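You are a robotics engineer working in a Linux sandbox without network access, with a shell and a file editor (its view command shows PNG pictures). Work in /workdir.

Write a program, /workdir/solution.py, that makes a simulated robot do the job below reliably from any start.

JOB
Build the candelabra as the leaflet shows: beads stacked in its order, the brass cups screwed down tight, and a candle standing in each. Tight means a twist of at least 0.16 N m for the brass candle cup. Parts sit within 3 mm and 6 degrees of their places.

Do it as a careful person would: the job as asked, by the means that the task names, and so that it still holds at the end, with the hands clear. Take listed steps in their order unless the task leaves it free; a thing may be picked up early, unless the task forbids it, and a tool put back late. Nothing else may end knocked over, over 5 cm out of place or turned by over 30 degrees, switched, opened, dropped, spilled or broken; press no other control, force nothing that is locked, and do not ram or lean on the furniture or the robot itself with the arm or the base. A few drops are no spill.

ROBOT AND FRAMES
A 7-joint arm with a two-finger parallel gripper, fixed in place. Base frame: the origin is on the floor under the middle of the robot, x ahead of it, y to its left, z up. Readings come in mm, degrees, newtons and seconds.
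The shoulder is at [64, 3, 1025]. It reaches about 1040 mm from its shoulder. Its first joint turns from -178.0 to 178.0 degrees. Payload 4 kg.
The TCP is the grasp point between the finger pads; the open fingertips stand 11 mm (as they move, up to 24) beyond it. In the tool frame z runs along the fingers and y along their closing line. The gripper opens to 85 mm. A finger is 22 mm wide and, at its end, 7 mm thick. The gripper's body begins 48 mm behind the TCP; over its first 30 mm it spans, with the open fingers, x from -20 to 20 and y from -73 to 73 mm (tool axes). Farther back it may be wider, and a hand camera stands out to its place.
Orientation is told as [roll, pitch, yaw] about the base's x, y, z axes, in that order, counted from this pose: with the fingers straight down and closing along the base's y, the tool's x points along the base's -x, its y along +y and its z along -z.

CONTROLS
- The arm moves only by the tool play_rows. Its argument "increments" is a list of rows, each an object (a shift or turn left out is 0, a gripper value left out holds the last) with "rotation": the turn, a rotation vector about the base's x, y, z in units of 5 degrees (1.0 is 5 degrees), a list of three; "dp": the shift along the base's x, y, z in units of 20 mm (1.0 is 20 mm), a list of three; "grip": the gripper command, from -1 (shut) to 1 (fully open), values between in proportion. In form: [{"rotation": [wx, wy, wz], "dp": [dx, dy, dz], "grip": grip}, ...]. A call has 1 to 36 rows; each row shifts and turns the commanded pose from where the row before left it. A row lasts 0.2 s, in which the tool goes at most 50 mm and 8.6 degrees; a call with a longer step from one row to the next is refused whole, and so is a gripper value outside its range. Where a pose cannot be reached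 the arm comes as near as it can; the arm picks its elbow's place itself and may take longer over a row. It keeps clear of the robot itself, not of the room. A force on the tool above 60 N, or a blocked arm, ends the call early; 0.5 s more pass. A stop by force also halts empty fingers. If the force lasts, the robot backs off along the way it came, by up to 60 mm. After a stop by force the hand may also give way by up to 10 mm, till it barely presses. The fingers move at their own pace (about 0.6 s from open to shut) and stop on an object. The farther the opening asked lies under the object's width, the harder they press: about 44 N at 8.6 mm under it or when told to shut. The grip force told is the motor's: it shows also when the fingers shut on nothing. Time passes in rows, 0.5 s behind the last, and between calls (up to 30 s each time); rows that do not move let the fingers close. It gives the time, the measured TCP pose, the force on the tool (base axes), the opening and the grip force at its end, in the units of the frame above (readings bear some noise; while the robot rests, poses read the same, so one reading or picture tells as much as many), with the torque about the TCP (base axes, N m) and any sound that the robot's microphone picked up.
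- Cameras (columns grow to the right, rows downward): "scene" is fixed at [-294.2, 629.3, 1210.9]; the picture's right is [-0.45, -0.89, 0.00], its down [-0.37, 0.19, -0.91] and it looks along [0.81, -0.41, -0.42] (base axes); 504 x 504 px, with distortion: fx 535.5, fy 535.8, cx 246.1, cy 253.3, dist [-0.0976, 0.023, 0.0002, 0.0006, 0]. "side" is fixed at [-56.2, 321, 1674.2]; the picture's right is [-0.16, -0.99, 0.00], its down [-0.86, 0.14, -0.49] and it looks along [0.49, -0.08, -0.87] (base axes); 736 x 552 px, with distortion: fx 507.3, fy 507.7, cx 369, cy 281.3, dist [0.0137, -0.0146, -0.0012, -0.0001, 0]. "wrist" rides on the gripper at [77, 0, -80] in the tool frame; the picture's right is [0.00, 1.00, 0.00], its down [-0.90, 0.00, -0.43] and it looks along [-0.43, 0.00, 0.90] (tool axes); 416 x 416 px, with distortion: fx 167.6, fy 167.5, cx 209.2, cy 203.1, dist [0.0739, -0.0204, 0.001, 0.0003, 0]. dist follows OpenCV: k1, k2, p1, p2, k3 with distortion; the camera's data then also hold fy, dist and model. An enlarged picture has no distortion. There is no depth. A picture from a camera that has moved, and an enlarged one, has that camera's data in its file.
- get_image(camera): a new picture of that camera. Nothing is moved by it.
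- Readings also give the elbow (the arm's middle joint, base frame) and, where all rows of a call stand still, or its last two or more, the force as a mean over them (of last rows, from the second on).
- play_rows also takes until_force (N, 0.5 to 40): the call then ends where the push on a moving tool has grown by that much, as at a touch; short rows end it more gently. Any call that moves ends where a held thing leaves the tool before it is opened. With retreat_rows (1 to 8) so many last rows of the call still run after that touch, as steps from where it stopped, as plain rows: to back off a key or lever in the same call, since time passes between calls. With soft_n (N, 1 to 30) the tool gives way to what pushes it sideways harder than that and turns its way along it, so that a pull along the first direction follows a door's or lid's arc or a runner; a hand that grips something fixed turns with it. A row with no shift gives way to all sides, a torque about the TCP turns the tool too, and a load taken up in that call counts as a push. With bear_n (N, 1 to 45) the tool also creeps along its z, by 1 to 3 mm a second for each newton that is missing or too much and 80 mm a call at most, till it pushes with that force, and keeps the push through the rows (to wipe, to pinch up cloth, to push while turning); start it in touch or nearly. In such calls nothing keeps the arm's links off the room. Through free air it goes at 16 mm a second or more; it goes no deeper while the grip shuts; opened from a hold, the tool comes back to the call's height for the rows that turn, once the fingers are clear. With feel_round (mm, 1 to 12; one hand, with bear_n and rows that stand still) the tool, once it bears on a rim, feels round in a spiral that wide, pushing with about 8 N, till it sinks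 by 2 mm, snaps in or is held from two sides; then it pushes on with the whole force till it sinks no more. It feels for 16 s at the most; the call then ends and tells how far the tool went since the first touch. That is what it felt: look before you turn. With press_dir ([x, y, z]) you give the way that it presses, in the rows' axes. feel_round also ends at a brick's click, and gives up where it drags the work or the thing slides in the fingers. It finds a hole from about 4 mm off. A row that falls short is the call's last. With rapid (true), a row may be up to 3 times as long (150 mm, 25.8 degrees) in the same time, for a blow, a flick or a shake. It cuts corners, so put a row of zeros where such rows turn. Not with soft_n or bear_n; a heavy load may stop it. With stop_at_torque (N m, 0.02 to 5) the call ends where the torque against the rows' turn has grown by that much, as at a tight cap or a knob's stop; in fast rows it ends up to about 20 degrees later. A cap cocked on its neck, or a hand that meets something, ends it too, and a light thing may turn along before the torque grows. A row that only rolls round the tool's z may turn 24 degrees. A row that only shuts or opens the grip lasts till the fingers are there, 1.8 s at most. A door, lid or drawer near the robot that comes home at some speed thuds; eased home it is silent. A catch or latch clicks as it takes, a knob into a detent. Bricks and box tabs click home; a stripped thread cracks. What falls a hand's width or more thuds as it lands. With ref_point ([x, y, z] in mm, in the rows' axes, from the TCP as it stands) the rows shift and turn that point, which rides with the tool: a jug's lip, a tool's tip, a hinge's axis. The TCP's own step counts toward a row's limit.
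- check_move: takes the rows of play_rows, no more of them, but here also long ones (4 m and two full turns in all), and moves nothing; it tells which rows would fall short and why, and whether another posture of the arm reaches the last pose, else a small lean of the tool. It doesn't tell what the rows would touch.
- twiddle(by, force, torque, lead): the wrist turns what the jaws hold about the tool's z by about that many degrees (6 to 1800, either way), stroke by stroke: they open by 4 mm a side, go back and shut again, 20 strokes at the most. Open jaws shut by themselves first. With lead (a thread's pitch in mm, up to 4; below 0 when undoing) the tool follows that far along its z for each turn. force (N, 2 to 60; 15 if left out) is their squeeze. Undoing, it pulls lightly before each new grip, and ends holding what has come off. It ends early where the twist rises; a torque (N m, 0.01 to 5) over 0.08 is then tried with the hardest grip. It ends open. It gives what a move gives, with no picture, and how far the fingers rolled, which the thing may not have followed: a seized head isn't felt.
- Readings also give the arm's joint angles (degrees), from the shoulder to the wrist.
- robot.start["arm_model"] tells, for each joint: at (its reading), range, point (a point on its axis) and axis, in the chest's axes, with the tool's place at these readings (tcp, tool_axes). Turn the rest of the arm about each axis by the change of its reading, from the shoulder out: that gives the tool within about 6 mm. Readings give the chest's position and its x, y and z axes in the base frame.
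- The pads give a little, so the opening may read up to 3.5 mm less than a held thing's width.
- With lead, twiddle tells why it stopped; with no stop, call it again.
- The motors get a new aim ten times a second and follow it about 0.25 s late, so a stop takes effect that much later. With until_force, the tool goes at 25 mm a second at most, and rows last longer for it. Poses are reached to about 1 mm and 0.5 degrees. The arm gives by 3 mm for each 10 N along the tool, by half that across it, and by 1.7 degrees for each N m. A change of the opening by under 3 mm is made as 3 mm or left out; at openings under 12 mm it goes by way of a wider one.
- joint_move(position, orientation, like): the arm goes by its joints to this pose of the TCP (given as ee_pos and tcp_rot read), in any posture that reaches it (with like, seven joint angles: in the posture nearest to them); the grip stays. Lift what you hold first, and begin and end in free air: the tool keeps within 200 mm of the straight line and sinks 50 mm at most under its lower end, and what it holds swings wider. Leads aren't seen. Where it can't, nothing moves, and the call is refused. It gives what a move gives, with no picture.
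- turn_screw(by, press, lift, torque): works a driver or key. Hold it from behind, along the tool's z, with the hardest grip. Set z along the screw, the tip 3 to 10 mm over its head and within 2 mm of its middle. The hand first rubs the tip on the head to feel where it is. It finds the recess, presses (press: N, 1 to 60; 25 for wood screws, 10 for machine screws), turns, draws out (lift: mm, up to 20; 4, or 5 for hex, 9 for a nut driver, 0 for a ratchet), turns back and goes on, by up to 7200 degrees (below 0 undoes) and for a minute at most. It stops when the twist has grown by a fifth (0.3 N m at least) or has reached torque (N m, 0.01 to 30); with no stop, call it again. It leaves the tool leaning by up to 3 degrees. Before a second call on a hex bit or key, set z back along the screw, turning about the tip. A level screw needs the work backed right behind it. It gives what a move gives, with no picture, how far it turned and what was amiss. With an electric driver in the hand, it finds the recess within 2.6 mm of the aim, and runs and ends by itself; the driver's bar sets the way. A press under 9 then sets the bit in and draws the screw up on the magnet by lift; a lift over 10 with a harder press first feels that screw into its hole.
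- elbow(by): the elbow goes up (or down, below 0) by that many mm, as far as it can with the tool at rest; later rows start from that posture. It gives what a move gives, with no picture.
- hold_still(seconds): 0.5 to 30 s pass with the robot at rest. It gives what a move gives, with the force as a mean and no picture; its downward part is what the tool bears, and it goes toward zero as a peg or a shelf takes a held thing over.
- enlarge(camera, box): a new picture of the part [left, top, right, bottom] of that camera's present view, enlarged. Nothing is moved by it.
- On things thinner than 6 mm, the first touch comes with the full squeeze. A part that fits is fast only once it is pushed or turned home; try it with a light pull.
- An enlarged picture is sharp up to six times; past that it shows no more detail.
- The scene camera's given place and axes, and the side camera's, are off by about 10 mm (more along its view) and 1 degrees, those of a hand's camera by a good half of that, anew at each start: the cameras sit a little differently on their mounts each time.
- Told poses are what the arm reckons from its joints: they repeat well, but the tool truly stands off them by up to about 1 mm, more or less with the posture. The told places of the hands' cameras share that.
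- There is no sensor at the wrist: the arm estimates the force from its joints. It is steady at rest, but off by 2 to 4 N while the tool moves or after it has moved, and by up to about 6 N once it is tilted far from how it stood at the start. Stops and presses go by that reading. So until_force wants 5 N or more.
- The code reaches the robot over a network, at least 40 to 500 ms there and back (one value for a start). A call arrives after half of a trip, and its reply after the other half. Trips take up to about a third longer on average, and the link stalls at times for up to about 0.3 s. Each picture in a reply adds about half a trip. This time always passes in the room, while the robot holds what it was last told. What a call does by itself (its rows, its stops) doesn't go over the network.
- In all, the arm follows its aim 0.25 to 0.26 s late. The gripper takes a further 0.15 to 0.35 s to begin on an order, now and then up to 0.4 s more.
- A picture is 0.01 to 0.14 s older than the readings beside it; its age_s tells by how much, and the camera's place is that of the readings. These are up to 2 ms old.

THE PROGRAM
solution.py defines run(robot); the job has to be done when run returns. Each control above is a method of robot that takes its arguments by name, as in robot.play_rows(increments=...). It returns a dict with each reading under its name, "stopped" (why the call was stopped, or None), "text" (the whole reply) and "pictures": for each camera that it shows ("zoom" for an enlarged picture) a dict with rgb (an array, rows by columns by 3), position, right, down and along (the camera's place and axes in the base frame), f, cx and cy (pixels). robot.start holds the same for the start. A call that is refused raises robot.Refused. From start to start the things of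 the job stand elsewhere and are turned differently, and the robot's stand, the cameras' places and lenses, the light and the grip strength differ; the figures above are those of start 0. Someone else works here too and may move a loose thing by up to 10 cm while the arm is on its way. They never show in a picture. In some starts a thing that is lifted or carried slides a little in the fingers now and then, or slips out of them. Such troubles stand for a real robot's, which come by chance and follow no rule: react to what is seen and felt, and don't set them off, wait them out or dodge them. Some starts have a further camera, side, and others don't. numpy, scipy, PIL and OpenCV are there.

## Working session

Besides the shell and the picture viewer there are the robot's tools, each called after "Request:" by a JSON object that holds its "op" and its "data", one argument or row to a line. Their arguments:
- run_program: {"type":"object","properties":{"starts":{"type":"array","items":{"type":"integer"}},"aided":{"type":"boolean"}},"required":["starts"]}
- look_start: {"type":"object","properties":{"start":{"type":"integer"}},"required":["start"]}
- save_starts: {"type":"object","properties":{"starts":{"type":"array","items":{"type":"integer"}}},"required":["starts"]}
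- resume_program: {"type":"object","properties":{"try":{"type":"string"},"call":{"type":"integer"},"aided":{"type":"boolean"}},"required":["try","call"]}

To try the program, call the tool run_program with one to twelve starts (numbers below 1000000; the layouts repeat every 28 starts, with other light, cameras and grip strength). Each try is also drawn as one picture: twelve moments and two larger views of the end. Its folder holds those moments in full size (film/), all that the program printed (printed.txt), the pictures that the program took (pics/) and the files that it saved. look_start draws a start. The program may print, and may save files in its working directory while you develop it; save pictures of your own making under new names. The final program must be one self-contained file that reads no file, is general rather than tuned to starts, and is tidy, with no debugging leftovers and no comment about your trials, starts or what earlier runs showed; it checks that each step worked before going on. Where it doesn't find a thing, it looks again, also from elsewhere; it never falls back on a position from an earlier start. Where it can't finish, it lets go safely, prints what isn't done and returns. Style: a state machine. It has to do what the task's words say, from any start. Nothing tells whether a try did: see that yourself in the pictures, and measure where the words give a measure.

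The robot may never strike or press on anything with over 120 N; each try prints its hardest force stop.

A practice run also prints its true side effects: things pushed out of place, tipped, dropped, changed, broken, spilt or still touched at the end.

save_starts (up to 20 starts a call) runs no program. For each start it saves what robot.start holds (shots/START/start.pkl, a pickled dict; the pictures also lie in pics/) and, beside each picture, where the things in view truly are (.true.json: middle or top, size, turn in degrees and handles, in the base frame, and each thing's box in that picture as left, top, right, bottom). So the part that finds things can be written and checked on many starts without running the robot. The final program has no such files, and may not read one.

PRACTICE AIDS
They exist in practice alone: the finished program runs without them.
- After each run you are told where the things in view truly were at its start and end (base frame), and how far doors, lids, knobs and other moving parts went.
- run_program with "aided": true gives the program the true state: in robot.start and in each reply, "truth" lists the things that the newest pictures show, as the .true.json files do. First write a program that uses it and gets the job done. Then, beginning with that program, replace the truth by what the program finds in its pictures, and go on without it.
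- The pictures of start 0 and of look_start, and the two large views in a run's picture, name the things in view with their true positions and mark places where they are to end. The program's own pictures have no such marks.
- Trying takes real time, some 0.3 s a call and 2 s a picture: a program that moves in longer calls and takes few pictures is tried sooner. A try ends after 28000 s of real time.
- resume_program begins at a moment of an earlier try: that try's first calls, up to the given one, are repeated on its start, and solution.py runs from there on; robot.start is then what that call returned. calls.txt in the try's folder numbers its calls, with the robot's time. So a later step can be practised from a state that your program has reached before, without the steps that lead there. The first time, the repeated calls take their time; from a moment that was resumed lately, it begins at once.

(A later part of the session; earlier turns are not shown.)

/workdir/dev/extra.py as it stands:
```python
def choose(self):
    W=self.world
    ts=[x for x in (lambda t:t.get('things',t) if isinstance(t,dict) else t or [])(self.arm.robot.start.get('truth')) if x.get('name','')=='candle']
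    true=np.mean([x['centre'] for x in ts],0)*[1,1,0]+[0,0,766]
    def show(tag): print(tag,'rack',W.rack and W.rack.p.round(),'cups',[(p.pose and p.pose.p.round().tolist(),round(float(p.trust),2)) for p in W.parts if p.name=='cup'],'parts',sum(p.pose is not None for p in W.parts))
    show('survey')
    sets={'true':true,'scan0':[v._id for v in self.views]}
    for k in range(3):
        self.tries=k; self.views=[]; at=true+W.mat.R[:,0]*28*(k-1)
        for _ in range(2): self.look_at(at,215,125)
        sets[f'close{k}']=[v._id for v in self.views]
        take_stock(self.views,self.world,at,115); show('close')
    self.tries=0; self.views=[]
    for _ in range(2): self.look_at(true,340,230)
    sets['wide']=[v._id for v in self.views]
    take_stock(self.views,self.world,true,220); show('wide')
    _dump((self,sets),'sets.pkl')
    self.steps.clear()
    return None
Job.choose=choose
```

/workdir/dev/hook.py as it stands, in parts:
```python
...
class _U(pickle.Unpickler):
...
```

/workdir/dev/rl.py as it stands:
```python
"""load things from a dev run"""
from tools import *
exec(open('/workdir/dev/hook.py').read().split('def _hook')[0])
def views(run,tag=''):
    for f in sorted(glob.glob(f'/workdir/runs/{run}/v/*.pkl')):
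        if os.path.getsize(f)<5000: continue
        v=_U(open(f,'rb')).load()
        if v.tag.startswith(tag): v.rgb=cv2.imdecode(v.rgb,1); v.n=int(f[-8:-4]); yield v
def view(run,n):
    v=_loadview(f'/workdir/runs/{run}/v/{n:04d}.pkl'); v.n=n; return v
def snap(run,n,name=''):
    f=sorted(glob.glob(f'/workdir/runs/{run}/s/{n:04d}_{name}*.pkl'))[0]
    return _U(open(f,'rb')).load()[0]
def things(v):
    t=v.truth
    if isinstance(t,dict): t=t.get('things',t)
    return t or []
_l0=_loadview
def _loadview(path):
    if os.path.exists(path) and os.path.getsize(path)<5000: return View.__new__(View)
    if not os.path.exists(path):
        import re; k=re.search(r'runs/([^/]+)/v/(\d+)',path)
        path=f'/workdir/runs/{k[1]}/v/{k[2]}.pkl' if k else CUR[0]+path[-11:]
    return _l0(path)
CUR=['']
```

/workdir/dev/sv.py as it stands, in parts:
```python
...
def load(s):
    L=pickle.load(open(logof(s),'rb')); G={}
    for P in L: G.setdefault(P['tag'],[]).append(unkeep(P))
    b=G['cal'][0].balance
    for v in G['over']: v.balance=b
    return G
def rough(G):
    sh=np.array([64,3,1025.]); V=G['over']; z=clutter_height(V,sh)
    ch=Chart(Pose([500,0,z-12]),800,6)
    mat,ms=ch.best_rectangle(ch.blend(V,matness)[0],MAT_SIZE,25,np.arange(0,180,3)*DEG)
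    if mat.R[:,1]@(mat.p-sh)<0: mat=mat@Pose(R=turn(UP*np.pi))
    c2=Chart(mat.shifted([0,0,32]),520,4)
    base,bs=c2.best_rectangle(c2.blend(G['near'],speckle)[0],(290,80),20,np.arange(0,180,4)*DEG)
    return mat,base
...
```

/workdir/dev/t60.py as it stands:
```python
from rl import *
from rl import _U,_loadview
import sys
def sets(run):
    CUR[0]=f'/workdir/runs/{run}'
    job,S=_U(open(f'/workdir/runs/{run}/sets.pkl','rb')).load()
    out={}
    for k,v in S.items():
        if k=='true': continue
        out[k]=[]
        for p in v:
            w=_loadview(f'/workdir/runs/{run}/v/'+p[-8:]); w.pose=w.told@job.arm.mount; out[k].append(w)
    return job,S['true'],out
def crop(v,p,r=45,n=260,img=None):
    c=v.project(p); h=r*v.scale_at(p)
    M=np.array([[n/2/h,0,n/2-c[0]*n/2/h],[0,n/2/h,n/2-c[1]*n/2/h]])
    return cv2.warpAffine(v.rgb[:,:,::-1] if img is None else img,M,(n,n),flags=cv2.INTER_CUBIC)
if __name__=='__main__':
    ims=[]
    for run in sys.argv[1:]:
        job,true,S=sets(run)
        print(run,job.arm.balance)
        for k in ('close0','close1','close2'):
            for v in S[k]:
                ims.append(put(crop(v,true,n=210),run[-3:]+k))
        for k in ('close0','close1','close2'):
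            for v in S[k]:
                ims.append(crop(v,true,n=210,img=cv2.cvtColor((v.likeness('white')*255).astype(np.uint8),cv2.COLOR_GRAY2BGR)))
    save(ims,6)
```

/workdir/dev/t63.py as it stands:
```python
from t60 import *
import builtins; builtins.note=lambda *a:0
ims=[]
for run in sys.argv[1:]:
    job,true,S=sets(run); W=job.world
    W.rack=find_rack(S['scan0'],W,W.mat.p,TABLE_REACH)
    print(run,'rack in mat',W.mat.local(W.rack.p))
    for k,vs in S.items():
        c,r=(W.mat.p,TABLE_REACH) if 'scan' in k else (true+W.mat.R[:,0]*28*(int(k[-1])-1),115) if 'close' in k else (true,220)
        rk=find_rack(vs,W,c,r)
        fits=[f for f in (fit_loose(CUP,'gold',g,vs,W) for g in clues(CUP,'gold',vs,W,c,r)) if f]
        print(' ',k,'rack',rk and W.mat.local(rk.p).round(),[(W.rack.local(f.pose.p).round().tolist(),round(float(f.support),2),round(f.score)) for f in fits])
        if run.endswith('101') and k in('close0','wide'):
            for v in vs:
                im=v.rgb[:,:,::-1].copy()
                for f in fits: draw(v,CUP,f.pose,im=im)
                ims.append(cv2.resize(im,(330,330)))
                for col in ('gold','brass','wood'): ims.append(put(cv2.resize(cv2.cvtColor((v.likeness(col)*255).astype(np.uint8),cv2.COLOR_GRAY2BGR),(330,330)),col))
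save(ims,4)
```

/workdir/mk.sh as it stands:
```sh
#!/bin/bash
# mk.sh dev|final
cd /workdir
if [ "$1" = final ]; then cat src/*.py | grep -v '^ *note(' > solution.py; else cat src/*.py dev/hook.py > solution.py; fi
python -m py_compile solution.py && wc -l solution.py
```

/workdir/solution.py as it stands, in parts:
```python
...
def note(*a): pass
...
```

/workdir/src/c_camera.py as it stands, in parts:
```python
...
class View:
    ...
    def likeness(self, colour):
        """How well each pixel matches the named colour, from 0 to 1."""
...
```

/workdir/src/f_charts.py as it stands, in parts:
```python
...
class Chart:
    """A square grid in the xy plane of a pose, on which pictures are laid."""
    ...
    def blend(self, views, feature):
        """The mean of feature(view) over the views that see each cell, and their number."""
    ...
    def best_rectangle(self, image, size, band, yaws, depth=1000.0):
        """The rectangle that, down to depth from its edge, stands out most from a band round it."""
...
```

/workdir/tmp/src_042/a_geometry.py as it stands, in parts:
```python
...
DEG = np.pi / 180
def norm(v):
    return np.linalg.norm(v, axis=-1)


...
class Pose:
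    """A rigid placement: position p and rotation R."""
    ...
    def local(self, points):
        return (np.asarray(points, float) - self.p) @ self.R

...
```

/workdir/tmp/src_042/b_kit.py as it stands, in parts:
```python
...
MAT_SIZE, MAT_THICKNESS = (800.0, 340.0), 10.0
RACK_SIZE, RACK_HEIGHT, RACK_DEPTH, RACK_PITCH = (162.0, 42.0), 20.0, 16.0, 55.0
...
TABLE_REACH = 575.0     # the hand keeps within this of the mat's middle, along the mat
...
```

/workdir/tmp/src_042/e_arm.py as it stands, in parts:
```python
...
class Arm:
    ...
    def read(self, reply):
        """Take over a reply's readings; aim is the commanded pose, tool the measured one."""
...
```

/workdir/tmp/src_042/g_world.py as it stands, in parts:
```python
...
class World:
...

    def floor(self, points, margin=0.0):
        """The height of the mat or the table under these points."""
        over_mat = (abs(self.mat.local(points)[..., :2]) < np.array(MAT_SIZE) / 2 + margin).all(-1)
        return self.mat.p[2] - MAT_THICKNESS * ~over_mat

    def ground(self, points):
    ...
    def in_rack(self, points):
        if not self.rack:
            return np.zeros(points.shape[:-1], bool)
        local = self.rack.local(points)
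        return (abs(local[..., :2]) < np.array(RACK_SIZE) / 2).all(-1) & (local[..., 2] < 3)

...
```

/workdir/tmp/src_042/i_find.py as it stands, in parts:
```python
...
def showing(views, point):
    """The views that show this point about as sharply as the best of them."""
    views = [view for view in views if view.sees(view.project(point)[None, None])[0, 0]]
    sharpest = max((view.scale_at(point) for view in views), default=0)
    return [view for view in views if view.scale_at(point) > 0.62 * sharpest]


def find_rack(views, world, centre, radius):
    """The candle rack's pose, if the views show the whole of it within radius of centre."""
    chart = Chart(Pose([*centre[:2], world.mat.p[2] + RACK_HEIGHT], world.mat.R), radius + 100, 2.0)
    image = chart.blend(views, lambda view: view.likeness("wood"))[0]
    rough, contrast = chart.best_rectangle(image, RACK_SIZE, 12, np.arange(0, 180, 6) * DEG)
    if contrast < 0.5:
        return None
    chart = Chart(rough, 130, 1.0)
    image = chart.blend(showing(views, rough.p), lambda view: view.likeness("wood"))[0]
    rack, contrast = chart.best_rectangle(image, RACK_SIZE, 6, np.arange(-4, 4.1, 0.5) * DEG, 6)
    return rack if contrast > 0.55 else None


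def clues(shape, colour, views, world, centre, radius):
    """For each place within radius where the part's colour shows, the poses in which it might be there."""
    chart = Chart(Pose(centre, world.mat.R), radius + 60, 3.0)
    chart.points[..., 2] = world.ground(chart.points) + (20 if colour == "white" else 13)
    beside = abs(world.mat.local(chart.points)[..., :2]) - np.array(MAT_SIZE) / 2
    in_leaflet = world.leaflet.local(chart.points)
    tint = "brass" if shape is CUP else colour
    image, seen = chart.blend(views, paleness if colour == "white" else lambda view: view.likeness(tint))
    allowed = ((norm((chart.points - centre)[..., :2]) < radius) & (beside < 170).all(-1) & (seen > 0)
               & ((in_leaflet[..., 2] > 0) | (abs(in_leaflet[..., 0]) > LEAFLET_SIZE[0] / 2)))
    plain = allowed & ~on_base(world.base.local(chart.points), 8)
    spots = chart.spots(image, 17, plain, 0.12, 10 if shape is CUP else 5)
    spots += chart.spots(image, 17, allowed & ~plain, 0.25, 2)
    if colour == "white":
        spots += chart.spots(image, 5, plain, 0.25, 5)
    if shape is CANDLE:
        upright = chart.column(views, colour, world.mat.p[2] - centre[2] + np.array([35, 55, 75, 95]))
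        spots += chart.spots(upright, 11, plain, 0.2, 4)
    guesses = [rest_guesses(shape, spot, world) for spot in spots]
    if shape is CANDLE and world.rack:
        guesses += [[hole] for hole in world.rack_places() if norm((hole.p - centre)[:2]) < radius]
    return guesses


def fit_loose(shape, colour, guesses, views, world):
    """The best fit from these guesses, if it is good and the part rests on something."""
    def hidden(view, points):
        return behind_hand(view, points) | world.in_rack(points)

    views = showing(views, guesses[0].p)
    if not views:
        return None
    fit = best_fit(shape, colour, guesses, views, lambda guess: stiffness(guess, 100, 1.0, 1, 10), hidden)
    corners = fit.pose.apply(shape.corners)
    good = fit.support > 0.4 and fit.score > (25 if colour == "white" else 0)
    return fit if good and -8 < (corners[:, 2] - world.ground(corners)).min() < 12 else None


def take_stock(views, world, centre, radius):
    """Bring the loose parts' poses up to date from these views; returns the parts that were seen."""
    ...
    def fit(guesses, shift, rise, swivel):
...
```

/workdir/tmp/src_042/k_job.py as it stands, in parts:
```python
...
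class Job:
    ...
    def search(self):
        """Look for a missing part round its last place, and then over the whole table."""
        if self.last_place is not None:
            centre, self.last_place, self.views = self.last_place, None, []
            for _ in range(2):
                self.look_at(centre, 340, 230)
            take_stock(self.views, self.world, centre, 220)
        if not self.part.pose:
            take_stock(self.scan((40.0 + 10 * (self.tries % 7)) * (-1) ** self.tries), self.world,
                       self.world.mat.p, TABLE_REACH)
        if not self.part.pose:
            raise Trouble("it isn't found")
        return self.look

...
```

View /workdir/tmp/a.png

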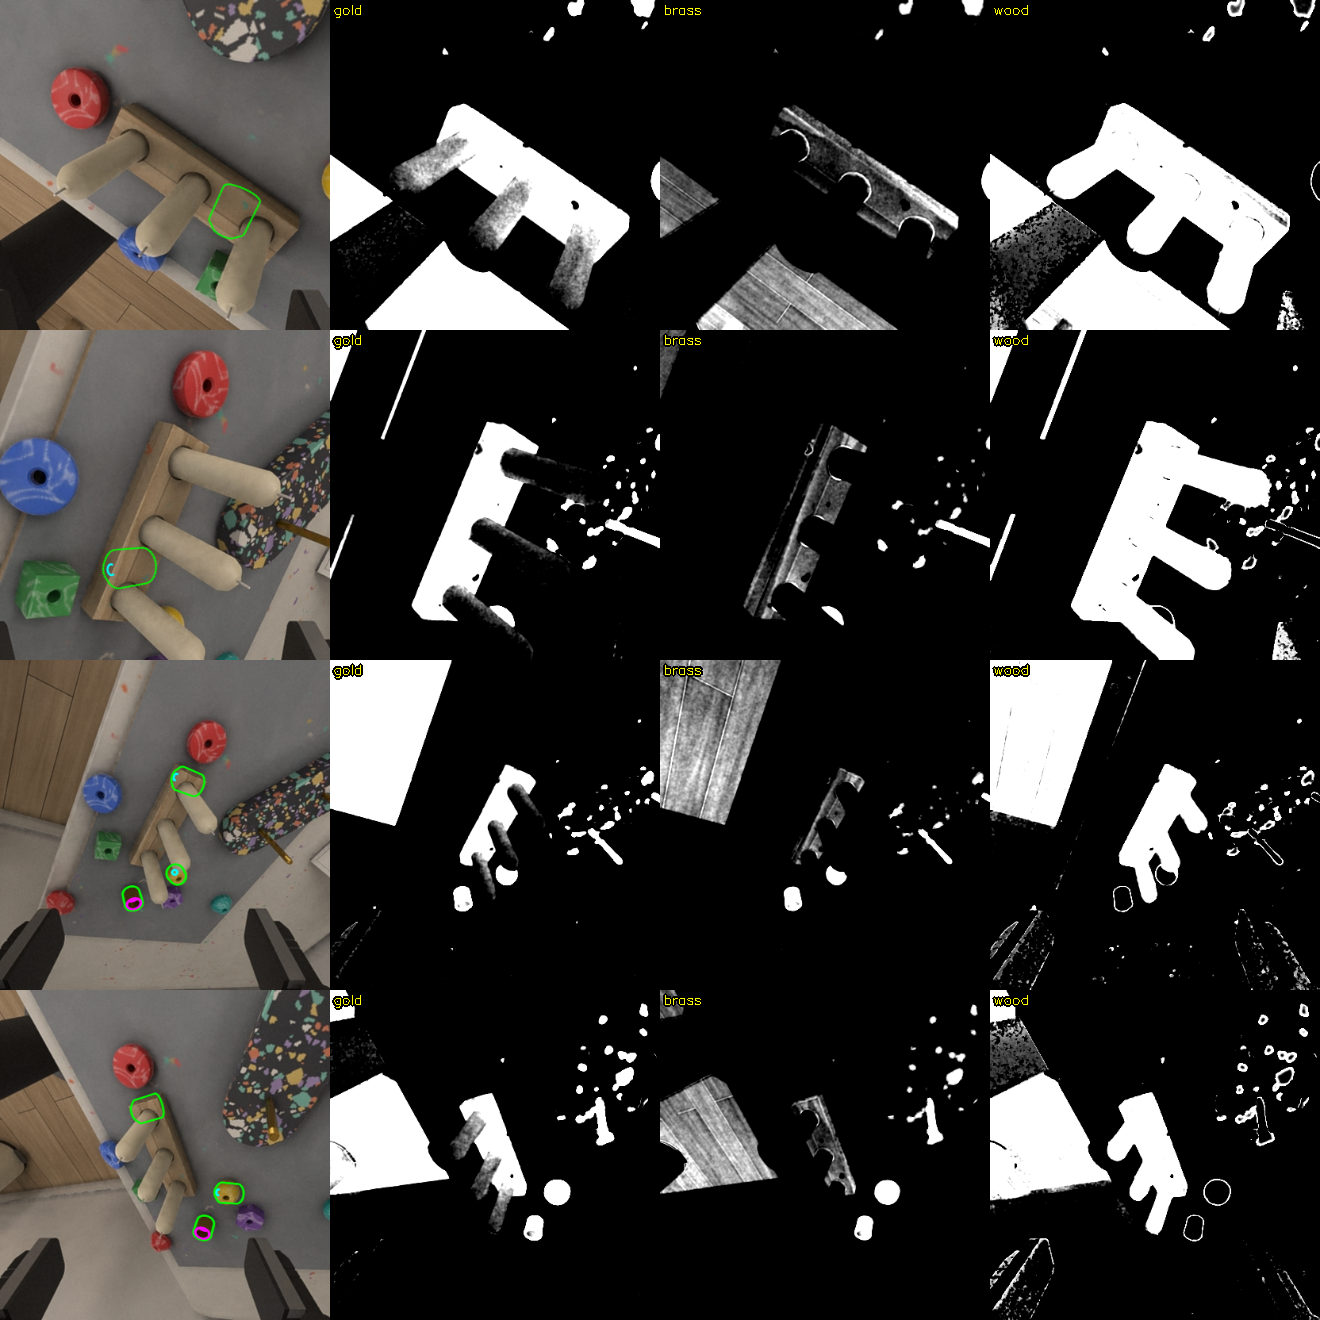

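```bash
cd /workdir; python - <<'E'
p='src/i_find.py'; s=open(p).read()
s=s.replace('''    good = fit.support > 0.4 and fit.score > (25 if colour == "white" else 0)
''','''    good = fit.support > 0.4 and fit.score > (25 if colour == "white" else 0) and not world.in_rack(fit.pose.p)
''')
s=s.replace('''    """The candle rack's pose, if the views show the whole of it within radius of centre."""''','''    """The candle rack's pose, if the views show the whole of it on the mat within radius of centre."""''')
s=s.replace('''    if contrast < 0.5:
        return None
    chart = Chart(rough, 130, 1.0)''','''    if contrast < 0.5 or not world.on_mat(rough.p, -RACK_SIZE[1] / 2):
        return None
    chart = Chart(rough, 130, 1.0)''')
s=s.replace('''    beside = abs(world.mat.local(chart.points)[..., :2]) - np.array(MAT_SIZE) / 2
''','')
s=s.replace('''(beside < 170).all(-1) & (seen > 0)''','''world.on_mat(chart.points, 170) & (seen > 0)''')
open(p,'w').write(s)
p='src/g_world.py'; s=open(p).read()
s=s.replace('''    def floor(self, points, margin=0.0):
        """The height of the mat or the table under these points."""
        over_mat = (abs(self.mat.local(points)[..., :2]) < np.array(MAT_SIZE) / 2 + margin).all(-1)
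        return self.mat.p[2] - MAT_THICKNESS * ~over_mat
''','''    def on_mat(self, points, margin=0.0):
        return (abs(self.mat.local(points)[..., :2]) < np.array(MAT_SIZE) / 2 + margin).all(-1)

    def floor(self, points, margin=0.0):
        """The height of the mat or the table under these points."""
        return self.mat.p[2] - MAT_THICKNESS * ~self.on_mat(points, margin)
''')
open(p,'w').write(s)
p='src/k_job.py'; s=open(p).read()
s=s.replace('''        """Look for a missing part round its last place, and then over the whole table."""
        if self.last_place is not None:
''','''        """Look for a missing part round its last place, and then over the whole table; every third try begins there."""
        if self.last_place is not None and self.tries % 3 != 2:
''')
open(p,'w').write(s)
E
grep -n "on_mat\|MAT_SIZE" src/*.py | cut -c1-170; awk 'length>120' src/*.py | grep -v note; cd dev; sed -i 's/^save(ims,4)/ims and save(ims,4)/' t63.py; python t63.py 044_start101 044_start179 2>&1 | tail -14
```

```text
src/b_kit.py:81:MAT_SIZE, MAT_THICKNESS = (800.0, 340.0), 10.0
src/g_world.py:38:    def on_mat(self, points, margin=0.0):
src/g_world.py:39:        return (abs(self.mat.local(points)[..., :2]) < np.array(MAT_SIZE) / 2 + margin).all(-1)
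src/g_world.py:43:        return self.mat.p[2] - MAT_THICKNESS * ~self.on_mat(points, margin)
src/i_find.py:8:    mat, contrast = chart.best_rectangle(chart.blend(views, matness)[0], MAT_SIZE, 25, np.arange(0, 180, 3) * DEG)
src/i_find.py:26:    return chart.best_rectangle(chart.blend(views, matness)[0], MAT_SIZE, 8, np.arange(-9, 9.1, 0.3) * DEG, 8)[0]
src/i_find.py:35:    chart = Chart(standing(0, MAT_SIZE[1] / 2 + 80, 0), 420, 1.5)
src/i_find.py:47:    x, foot = (values[(z > 10) & (z < 300) & (foot > MAT_SIZE[1] / 2 - 30)] for values in (x, foot))
src/i_find.py:90:    if contrast < 0.5 or not world.on_mat(rough.p, -RACK_SIZE[1] / 2):
src/i_find.py:105:    allowed = ((norm((chart.points - centre)[..., :2]) < radius) & world.on_mat(chart.points, 170) & (seen > 0)
src/k_job.py:124:                views.append(arm.picture(mat.apply([0, MAT_SIZE[1] / 2 + 160, 130]), 370))
044_start101 rack in mat [111. -86.  20.]
  scan0 rack [111. -86.  20.] [([-269.0, -59.0, -5.0], 0.6, 16), ([80.0, 65.0, -7.0], 0.52, 30), ([-439.0, 232.0, -3.0], 0.69, 43), ([147.0, 14.0, -2.0], 0.75, 42), ([-322.0, 78.0, -3.0], 0.73, 37), ([343.0, -126.0, -16.0], 0.44, 12)]
  close0 rack None []
  close1 rack None []
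  close2 rack None []
  wide rack [  59. -195.   20.] [([82.0, 67.0, -6.0], 0.57, 10), ([147.0, 14.0, -3.0], 0.68, 33)]
044_start179 rack in mat [109. -84.  20.]
  scan0 rack [109. -84.  20.] [([191.0, 93.0, -4.0], 0.58, 32), ([-284.0, -76.0, -2.0], 0.54, 22), ([-172.0, 60.0, -3.0], 0.7, 33), ([-352.0, 54.0, -3.0], 0.63, 26), ([267.0, -139.0, -16.0], 0.47, 16)]
  close0 rack None []
  close1 rack None []
  close2 rack None []
  wide rack None [([186.0, 91.0, -3.0], 0.69, 40), ([-172.0, 61.0, -4.0], 0.85, 49)]
```

```bash
cd /workdir; for d in runs/0[34]*; do n=$(find $d/v -size +20k 2>/dev/null | wc -l); [ $n -gt 100 ] && echo -n "$(basename $d):$n "; done; echo; df -h /workdir | tail -1; du -sh runs
```

```text
031_start35:134 031_start36:132 031_start37:134 031_start39:134 031_start40:132 031_start41:134 031_start45:237 031_start48:121 031_start49:180 032_start30:137 032_start32:151 032_start44:137 032_start45:134 032_start48:143 032_start49:149 032_start50:137 032_start53:132 032_start54:146 032_start55:144 033_start56:148 033_start57:141 033_start59:141 033_start61:161 033_start62:140 033_start66:161 033_start70:138 033_start71:132 033_start74:156 033_start75:184 033_start79:141 033_start80:139 035_start100:143 035_start101:132 035_start103:156 035_start104:187 035_start86:134 035_start88:142 035_start91:157 035_start92:141 035_start93:132 035_start95:137 035_start96:134 035_start97:139 038_start112:134 038_start113:144 038_start115:138 038_start118:168 038_start122:141 038_start126:136 038_start130:143 038_start131:169 038_start132:136 038_start133:139 038_start139:135 
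/dev/vda        252G   20G   62G  25% /
19G	runs
```

```bash
cd /workdir; python - <<'E'
p='src/i_find.py'; s=open(p).read()
a=s.index('    chart = Chart(Pose([*centre[:2], world.mat.p[2] + RACK_HEIGHT]'); b=s.index('def clues(')
s=s[:a]+'''    def wood(chart, views):
        return chart.blend(views, lambda view: view.likeness("wood"))[0] * world.on_mat(chart.points)

    wide = Chart(Pose([*centre[:2], world.mat.p[2] + RACK_HEIGHT], world.mat.R), radius + 100, 2.0)
    rough, contrast = wide.best_rectangle(wood(wide, views), RACK_SIZE, 12, np.arange(0, 180, 6) * DEG)
    if contrast < 0.5:
        return None
    close = Chart(rough, 130, 1.0)
    rack, contrast = close.best_rectangle(wood(close, showing(views, rough.p)), RACK_SIZE, 6,
                                          np.arange(-4, 4.1, 0.5) * DEG, 6)
    return rack if contrast > 0.55 else None


'''+s[b:]
open(p,'w').write(s)
E
cd dev; python t63.py 044_start101 044_start181 2>&1 | tail -14 | cut -c1-60
cat > t64.py <<'E'
"""replay take_stock calls of a recorded run with the present code: scan stock and each look"""
from rl import *
from rl import _U,_loadview
import builtins; builtins.note=lambda *a:0
def level(job):
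    px=np.concatenate([v.rgb[::4,::4].reshape(-1,3) for v in job.overview[:3]]).astype(float)
    b=px.max(1); plain=(px.min(1)>0.72*b)&(b<250)&(b>np.percentile(b,65))
    return np.median(px[plain],0)
for run in sys.argv[1:]:
    CUR[0]=f'/workdir/runs/{run}'
    fs=sorted(glob.glob(CUR[0]+'/s/*_choose.pkl'))
    job=_U(open(fs[0],'rb')).load()[0]
    bal=np.float32(204/level(job)); old={id(p):(p.pose,p.trust) for p in job.world.parts}; rack=job.world.rack
    for v in job.views: v.balance=bal; v._layers={}
    W=job.world; W.rack=None
    was=[(p.name,p.pose,p.trust) for p in W.parts]
    for p in W.parts: p.pose,p.trust=None,0
    seen=take_stock(job.views,W,W.mat.p,TABLE_REACH)
    diff=[(p.name,p.pose.p.round().tolist(),round(p.trust,2)) for p in seen if not any(n==p.name and q and norm(q.p-p.pose.p)<8 for n,q,_ in was)]
    print(run,'was',sum(q is not None for _,q,_ in was),'now',len(seen),'rack',W.rack and round(norm(W.rack.p-rack.p),1),'min trust %.2f -> %.2f'%(min(t for _,q,t in was if q),min(p.trust for p in seen)),'mean %.2f -> %.2f'%(np.mean([t for _,q,t in was if q]),np.mean([p.trust for p in seen])),diff,flush=True)
E
(python t64.py $(cd ../runs; ls -d 035_start* 033_start6* ) > ../tmp/o1.txt 2>&1 &  python t64.py $(cd ../runs; ls -d 038_start* 033_start[578]*) > ../tmp/o2.txt 2>&1; wait); tail -n 25 ../tmp/o1.txt ../tmp/o2.txt | cut -c1-200
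```

```text
044_start101 rack in mat [111. -86.  20.]
  scan0 rack [111. -86.  20.] [([-269.0, -59.0, -5.0], 0.6, 
  close0 rack None []
  close1 rack None []
  close2 rack None []
  wide rack None [([82.0, 67.0, -6.0], 0.57, 10), ([147.0, 1
044_start181 rack in mat [111. -85.  20.]
  scan0 rack [111. -85.  20.] [([-466.0, 188.0, -3.0], 0.75,
  close0 rack None [([-125.0, 39.0, -4.0], 0.82, 48)]
  close1 rack None [([100.0, 37.0, -3.0], 0.91, 36)]
  close2 rack None [([100.0, 36.0, -4.0], 0.72, 39)]
  wide rack None [([99.0, 37.0, -3.0], 0.75, 37), ([-124.0, 
==> ../tmp/o1.txt <==
Traceback (most recent call last):
  File "/workdir/dev/t64.py", line 13, in <module>
    bal=np.float32(204/level(job)); old={id(p):(p.pose,p.trust) for p in job.world.parts}; rack=job.world.rack
                       ~~~~~^^^^^
  File "/workdir/dev/t64.py", line 6, in level
    px=np.concatenate([v.rgb[::4,::4].reshape(-1,3) for v in job.overview[:3]]).astype(float)
                                                             ^^^^^^^^^^^^
AttributeError: 'Job' object has no attribute 'overview'

==> ../tmp/o2.txt <==
Traceback (most recent call last):
  File "/workdir/dev/t64.py", line 13, in <module>
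    bal=np.float32(204/level(job)); old={id(p):(p.pose,p.trust) for p in job.world.parts}; rack=job.world.rack
                       ~~~~~^^^^^
  File "/workdir/dev/t64.py", line 6, in level
    px=np.concatenate([v.rgb[::4,::4].reshape(-1,3) for v in job.overview[:3]]).astype(float)
                                                             ^^^^^^^^^^^^
AttributeError: 'Job' object has no attribute 'overview'
```

```bash
cd /workdir/dev; python - <<'E'
s=open('t64.py').read()
s=s.replace("[v.rgb[::4,::4].reshape(-1,3) for v in job.overview[:3]]","[cv2.imread(f)[::4,::4,::-1].reshape(-1,3) for f in sorted(f for f in glob.glob(CUR[0]+'/pics/0*_wrist.png') if not f.endswith('000_wrist.png'))[:3]]")
open('t64.py','w').write(s)
E
(python t64.py $(cd ../runs; ls -d 035_start* 033_start6* ) > ../tmp/o1.txt 2>&1 &  python t64.py $(cd ../runs; ls -d 038_start* 033_start[578]*) > ../tmp/o2.txt 2>&1; wait); tail -n 25 ../tmp/o1.txt ../tmp/o2.txt | cut -c1-200
```

```text
==> ../tmp/o1.txt <==
033_start61 was 18 now 18 rack 0.0 min trust 0.58 -> 0.59 mean 0.88 -> 0.88 []
033_start62 was 18 now 18 rack 0.0 min trust 0.79 -> 0.80 mean 0.91 -> 0.91 []
033_start66 was 18 now 18 rack 1.0 min trust 0.63 -> 0.64 mean 0.89 -> 0.90 []
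035_start100 was 18 now 18 rack 0.0 min trust 0.66 -> 0.67 mean 0.92 -> 0.92 []
035_start101 was 18 now 18 rack 0.0 min trust 0.66 -> 0.68 mean 0.86 -> 0.87 []
035_start103 was 18 now 18 rack 0.0 min trust 0.59 -> 0.59 mean 0.90 -> 0.90 []
Traceback (most recent call last):
  File "/workdir/dev/t64.py", line 12, in <module>
    job=_U(open(fs[0],'rb')).load()[0]
                ~~^^^
IndexError: list index out of range

==> ../tmp/o2.txt <==
033_start56 was 18 now 18 rack 0.0 min trust 0.67 -> 0.73 mean 0.86 -> 0.88 [('candle', [516.0, 155.0, 806.0], np.float64(0.88))]
033_start57 was 18 now 18 rack 0.0 min trust 0.55 -> 0.52 mean 0.87 -> 0.87 []
033_start59 was 18 now 18 rack 0.0 min trust 0.70 -> 0.77 mean 0.91 -> 0.92 [('candle', [535.0, 112.0, 806.0], np.float64(0.91))]
033_start70 was 18 now 18 rack 0.0 min trust 0.73 -> 0.73 mean 0.90 -> 0.89 []
033_start71 was 18 now 18 rack 0.0 min trust 0.60 -> 0.61 mean 0.86 -> 0.87 []
033_start74 was 18 now 18 rack 0.0 min trust 0.75 -> 0.74 mean 0.90 -> 0.90 []
033_start75 was 18 now 18 rack 1.0 min trust 0.63 -> 0.65 mean 0.89 -> 0.88 []
033_start79 was 18 now 18 rack 2.0 min trust 0.72 -> 0.72 mean 0.91 -> 0.91 []
033_start80 was 18 now 18 rack 1.0 min trust 0.62 -> 0.62 mean 0.87 -> 0.88 []
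038_start112 was 18 now 18 rack 0.0 min trust 0.71 -> 0.71 mean 0.88 -> 0.89 []
038_start113 was 18 now 18 rack 0.0 min trust 0.47 -> 0.50 mean 0.86 -> 0.86 []
038_start115 was 18 now 18 rack 0.0 min trust 0.79 -> 0.80 mean 0.92 -> 0.93 []
038_start118 was 18 now 18 rack 0.0 min trust 0.68 -> 0.71 mean 0.90 -> 0.91 []
038_start122 was 18 now 18 rack 0.0 min trust 0.61 -> 0.61 mean 0.89 -> 0.89 []
038_start126 was 18 now 18 rack 0.0 min trust 0.58 -> 0.72 mean 0.88 -> 0.89 []
038_start130 was 18 now 18 rack 0.0 min trust 0.78 -> 0.79 mean 0.90 -> 0.91 []
038_start131 was 18 now 18 rack 0.0 min trust 0.61 -> 0.61 mean 0.89 -> 0.88 []
038_start132 was 18 now 18 rack 0.0 min trust 0.62 -> 0.69 mean 0.87 -> 0.88 []
038_start133 was 18 now 18 rack 0.0 min trust 0.49 -> 0.50 mean 0.84 -> 0.84 []
Traceback (most recent call last):
  File "/workdir/dev/t64.py", line 12, in <module>
    job=_U(open(fs[0],'rb')).load()[0]
                ~~^^^
IndexError: list index out of range
```

```bash
cd /workdir; mv dev/extra.py dev/extra_rack.py.txt; ./mk.sh final; awk 'length>120' solution.py; grep -c "note(" solution.py
```

```text
2233 solution.py
0
```

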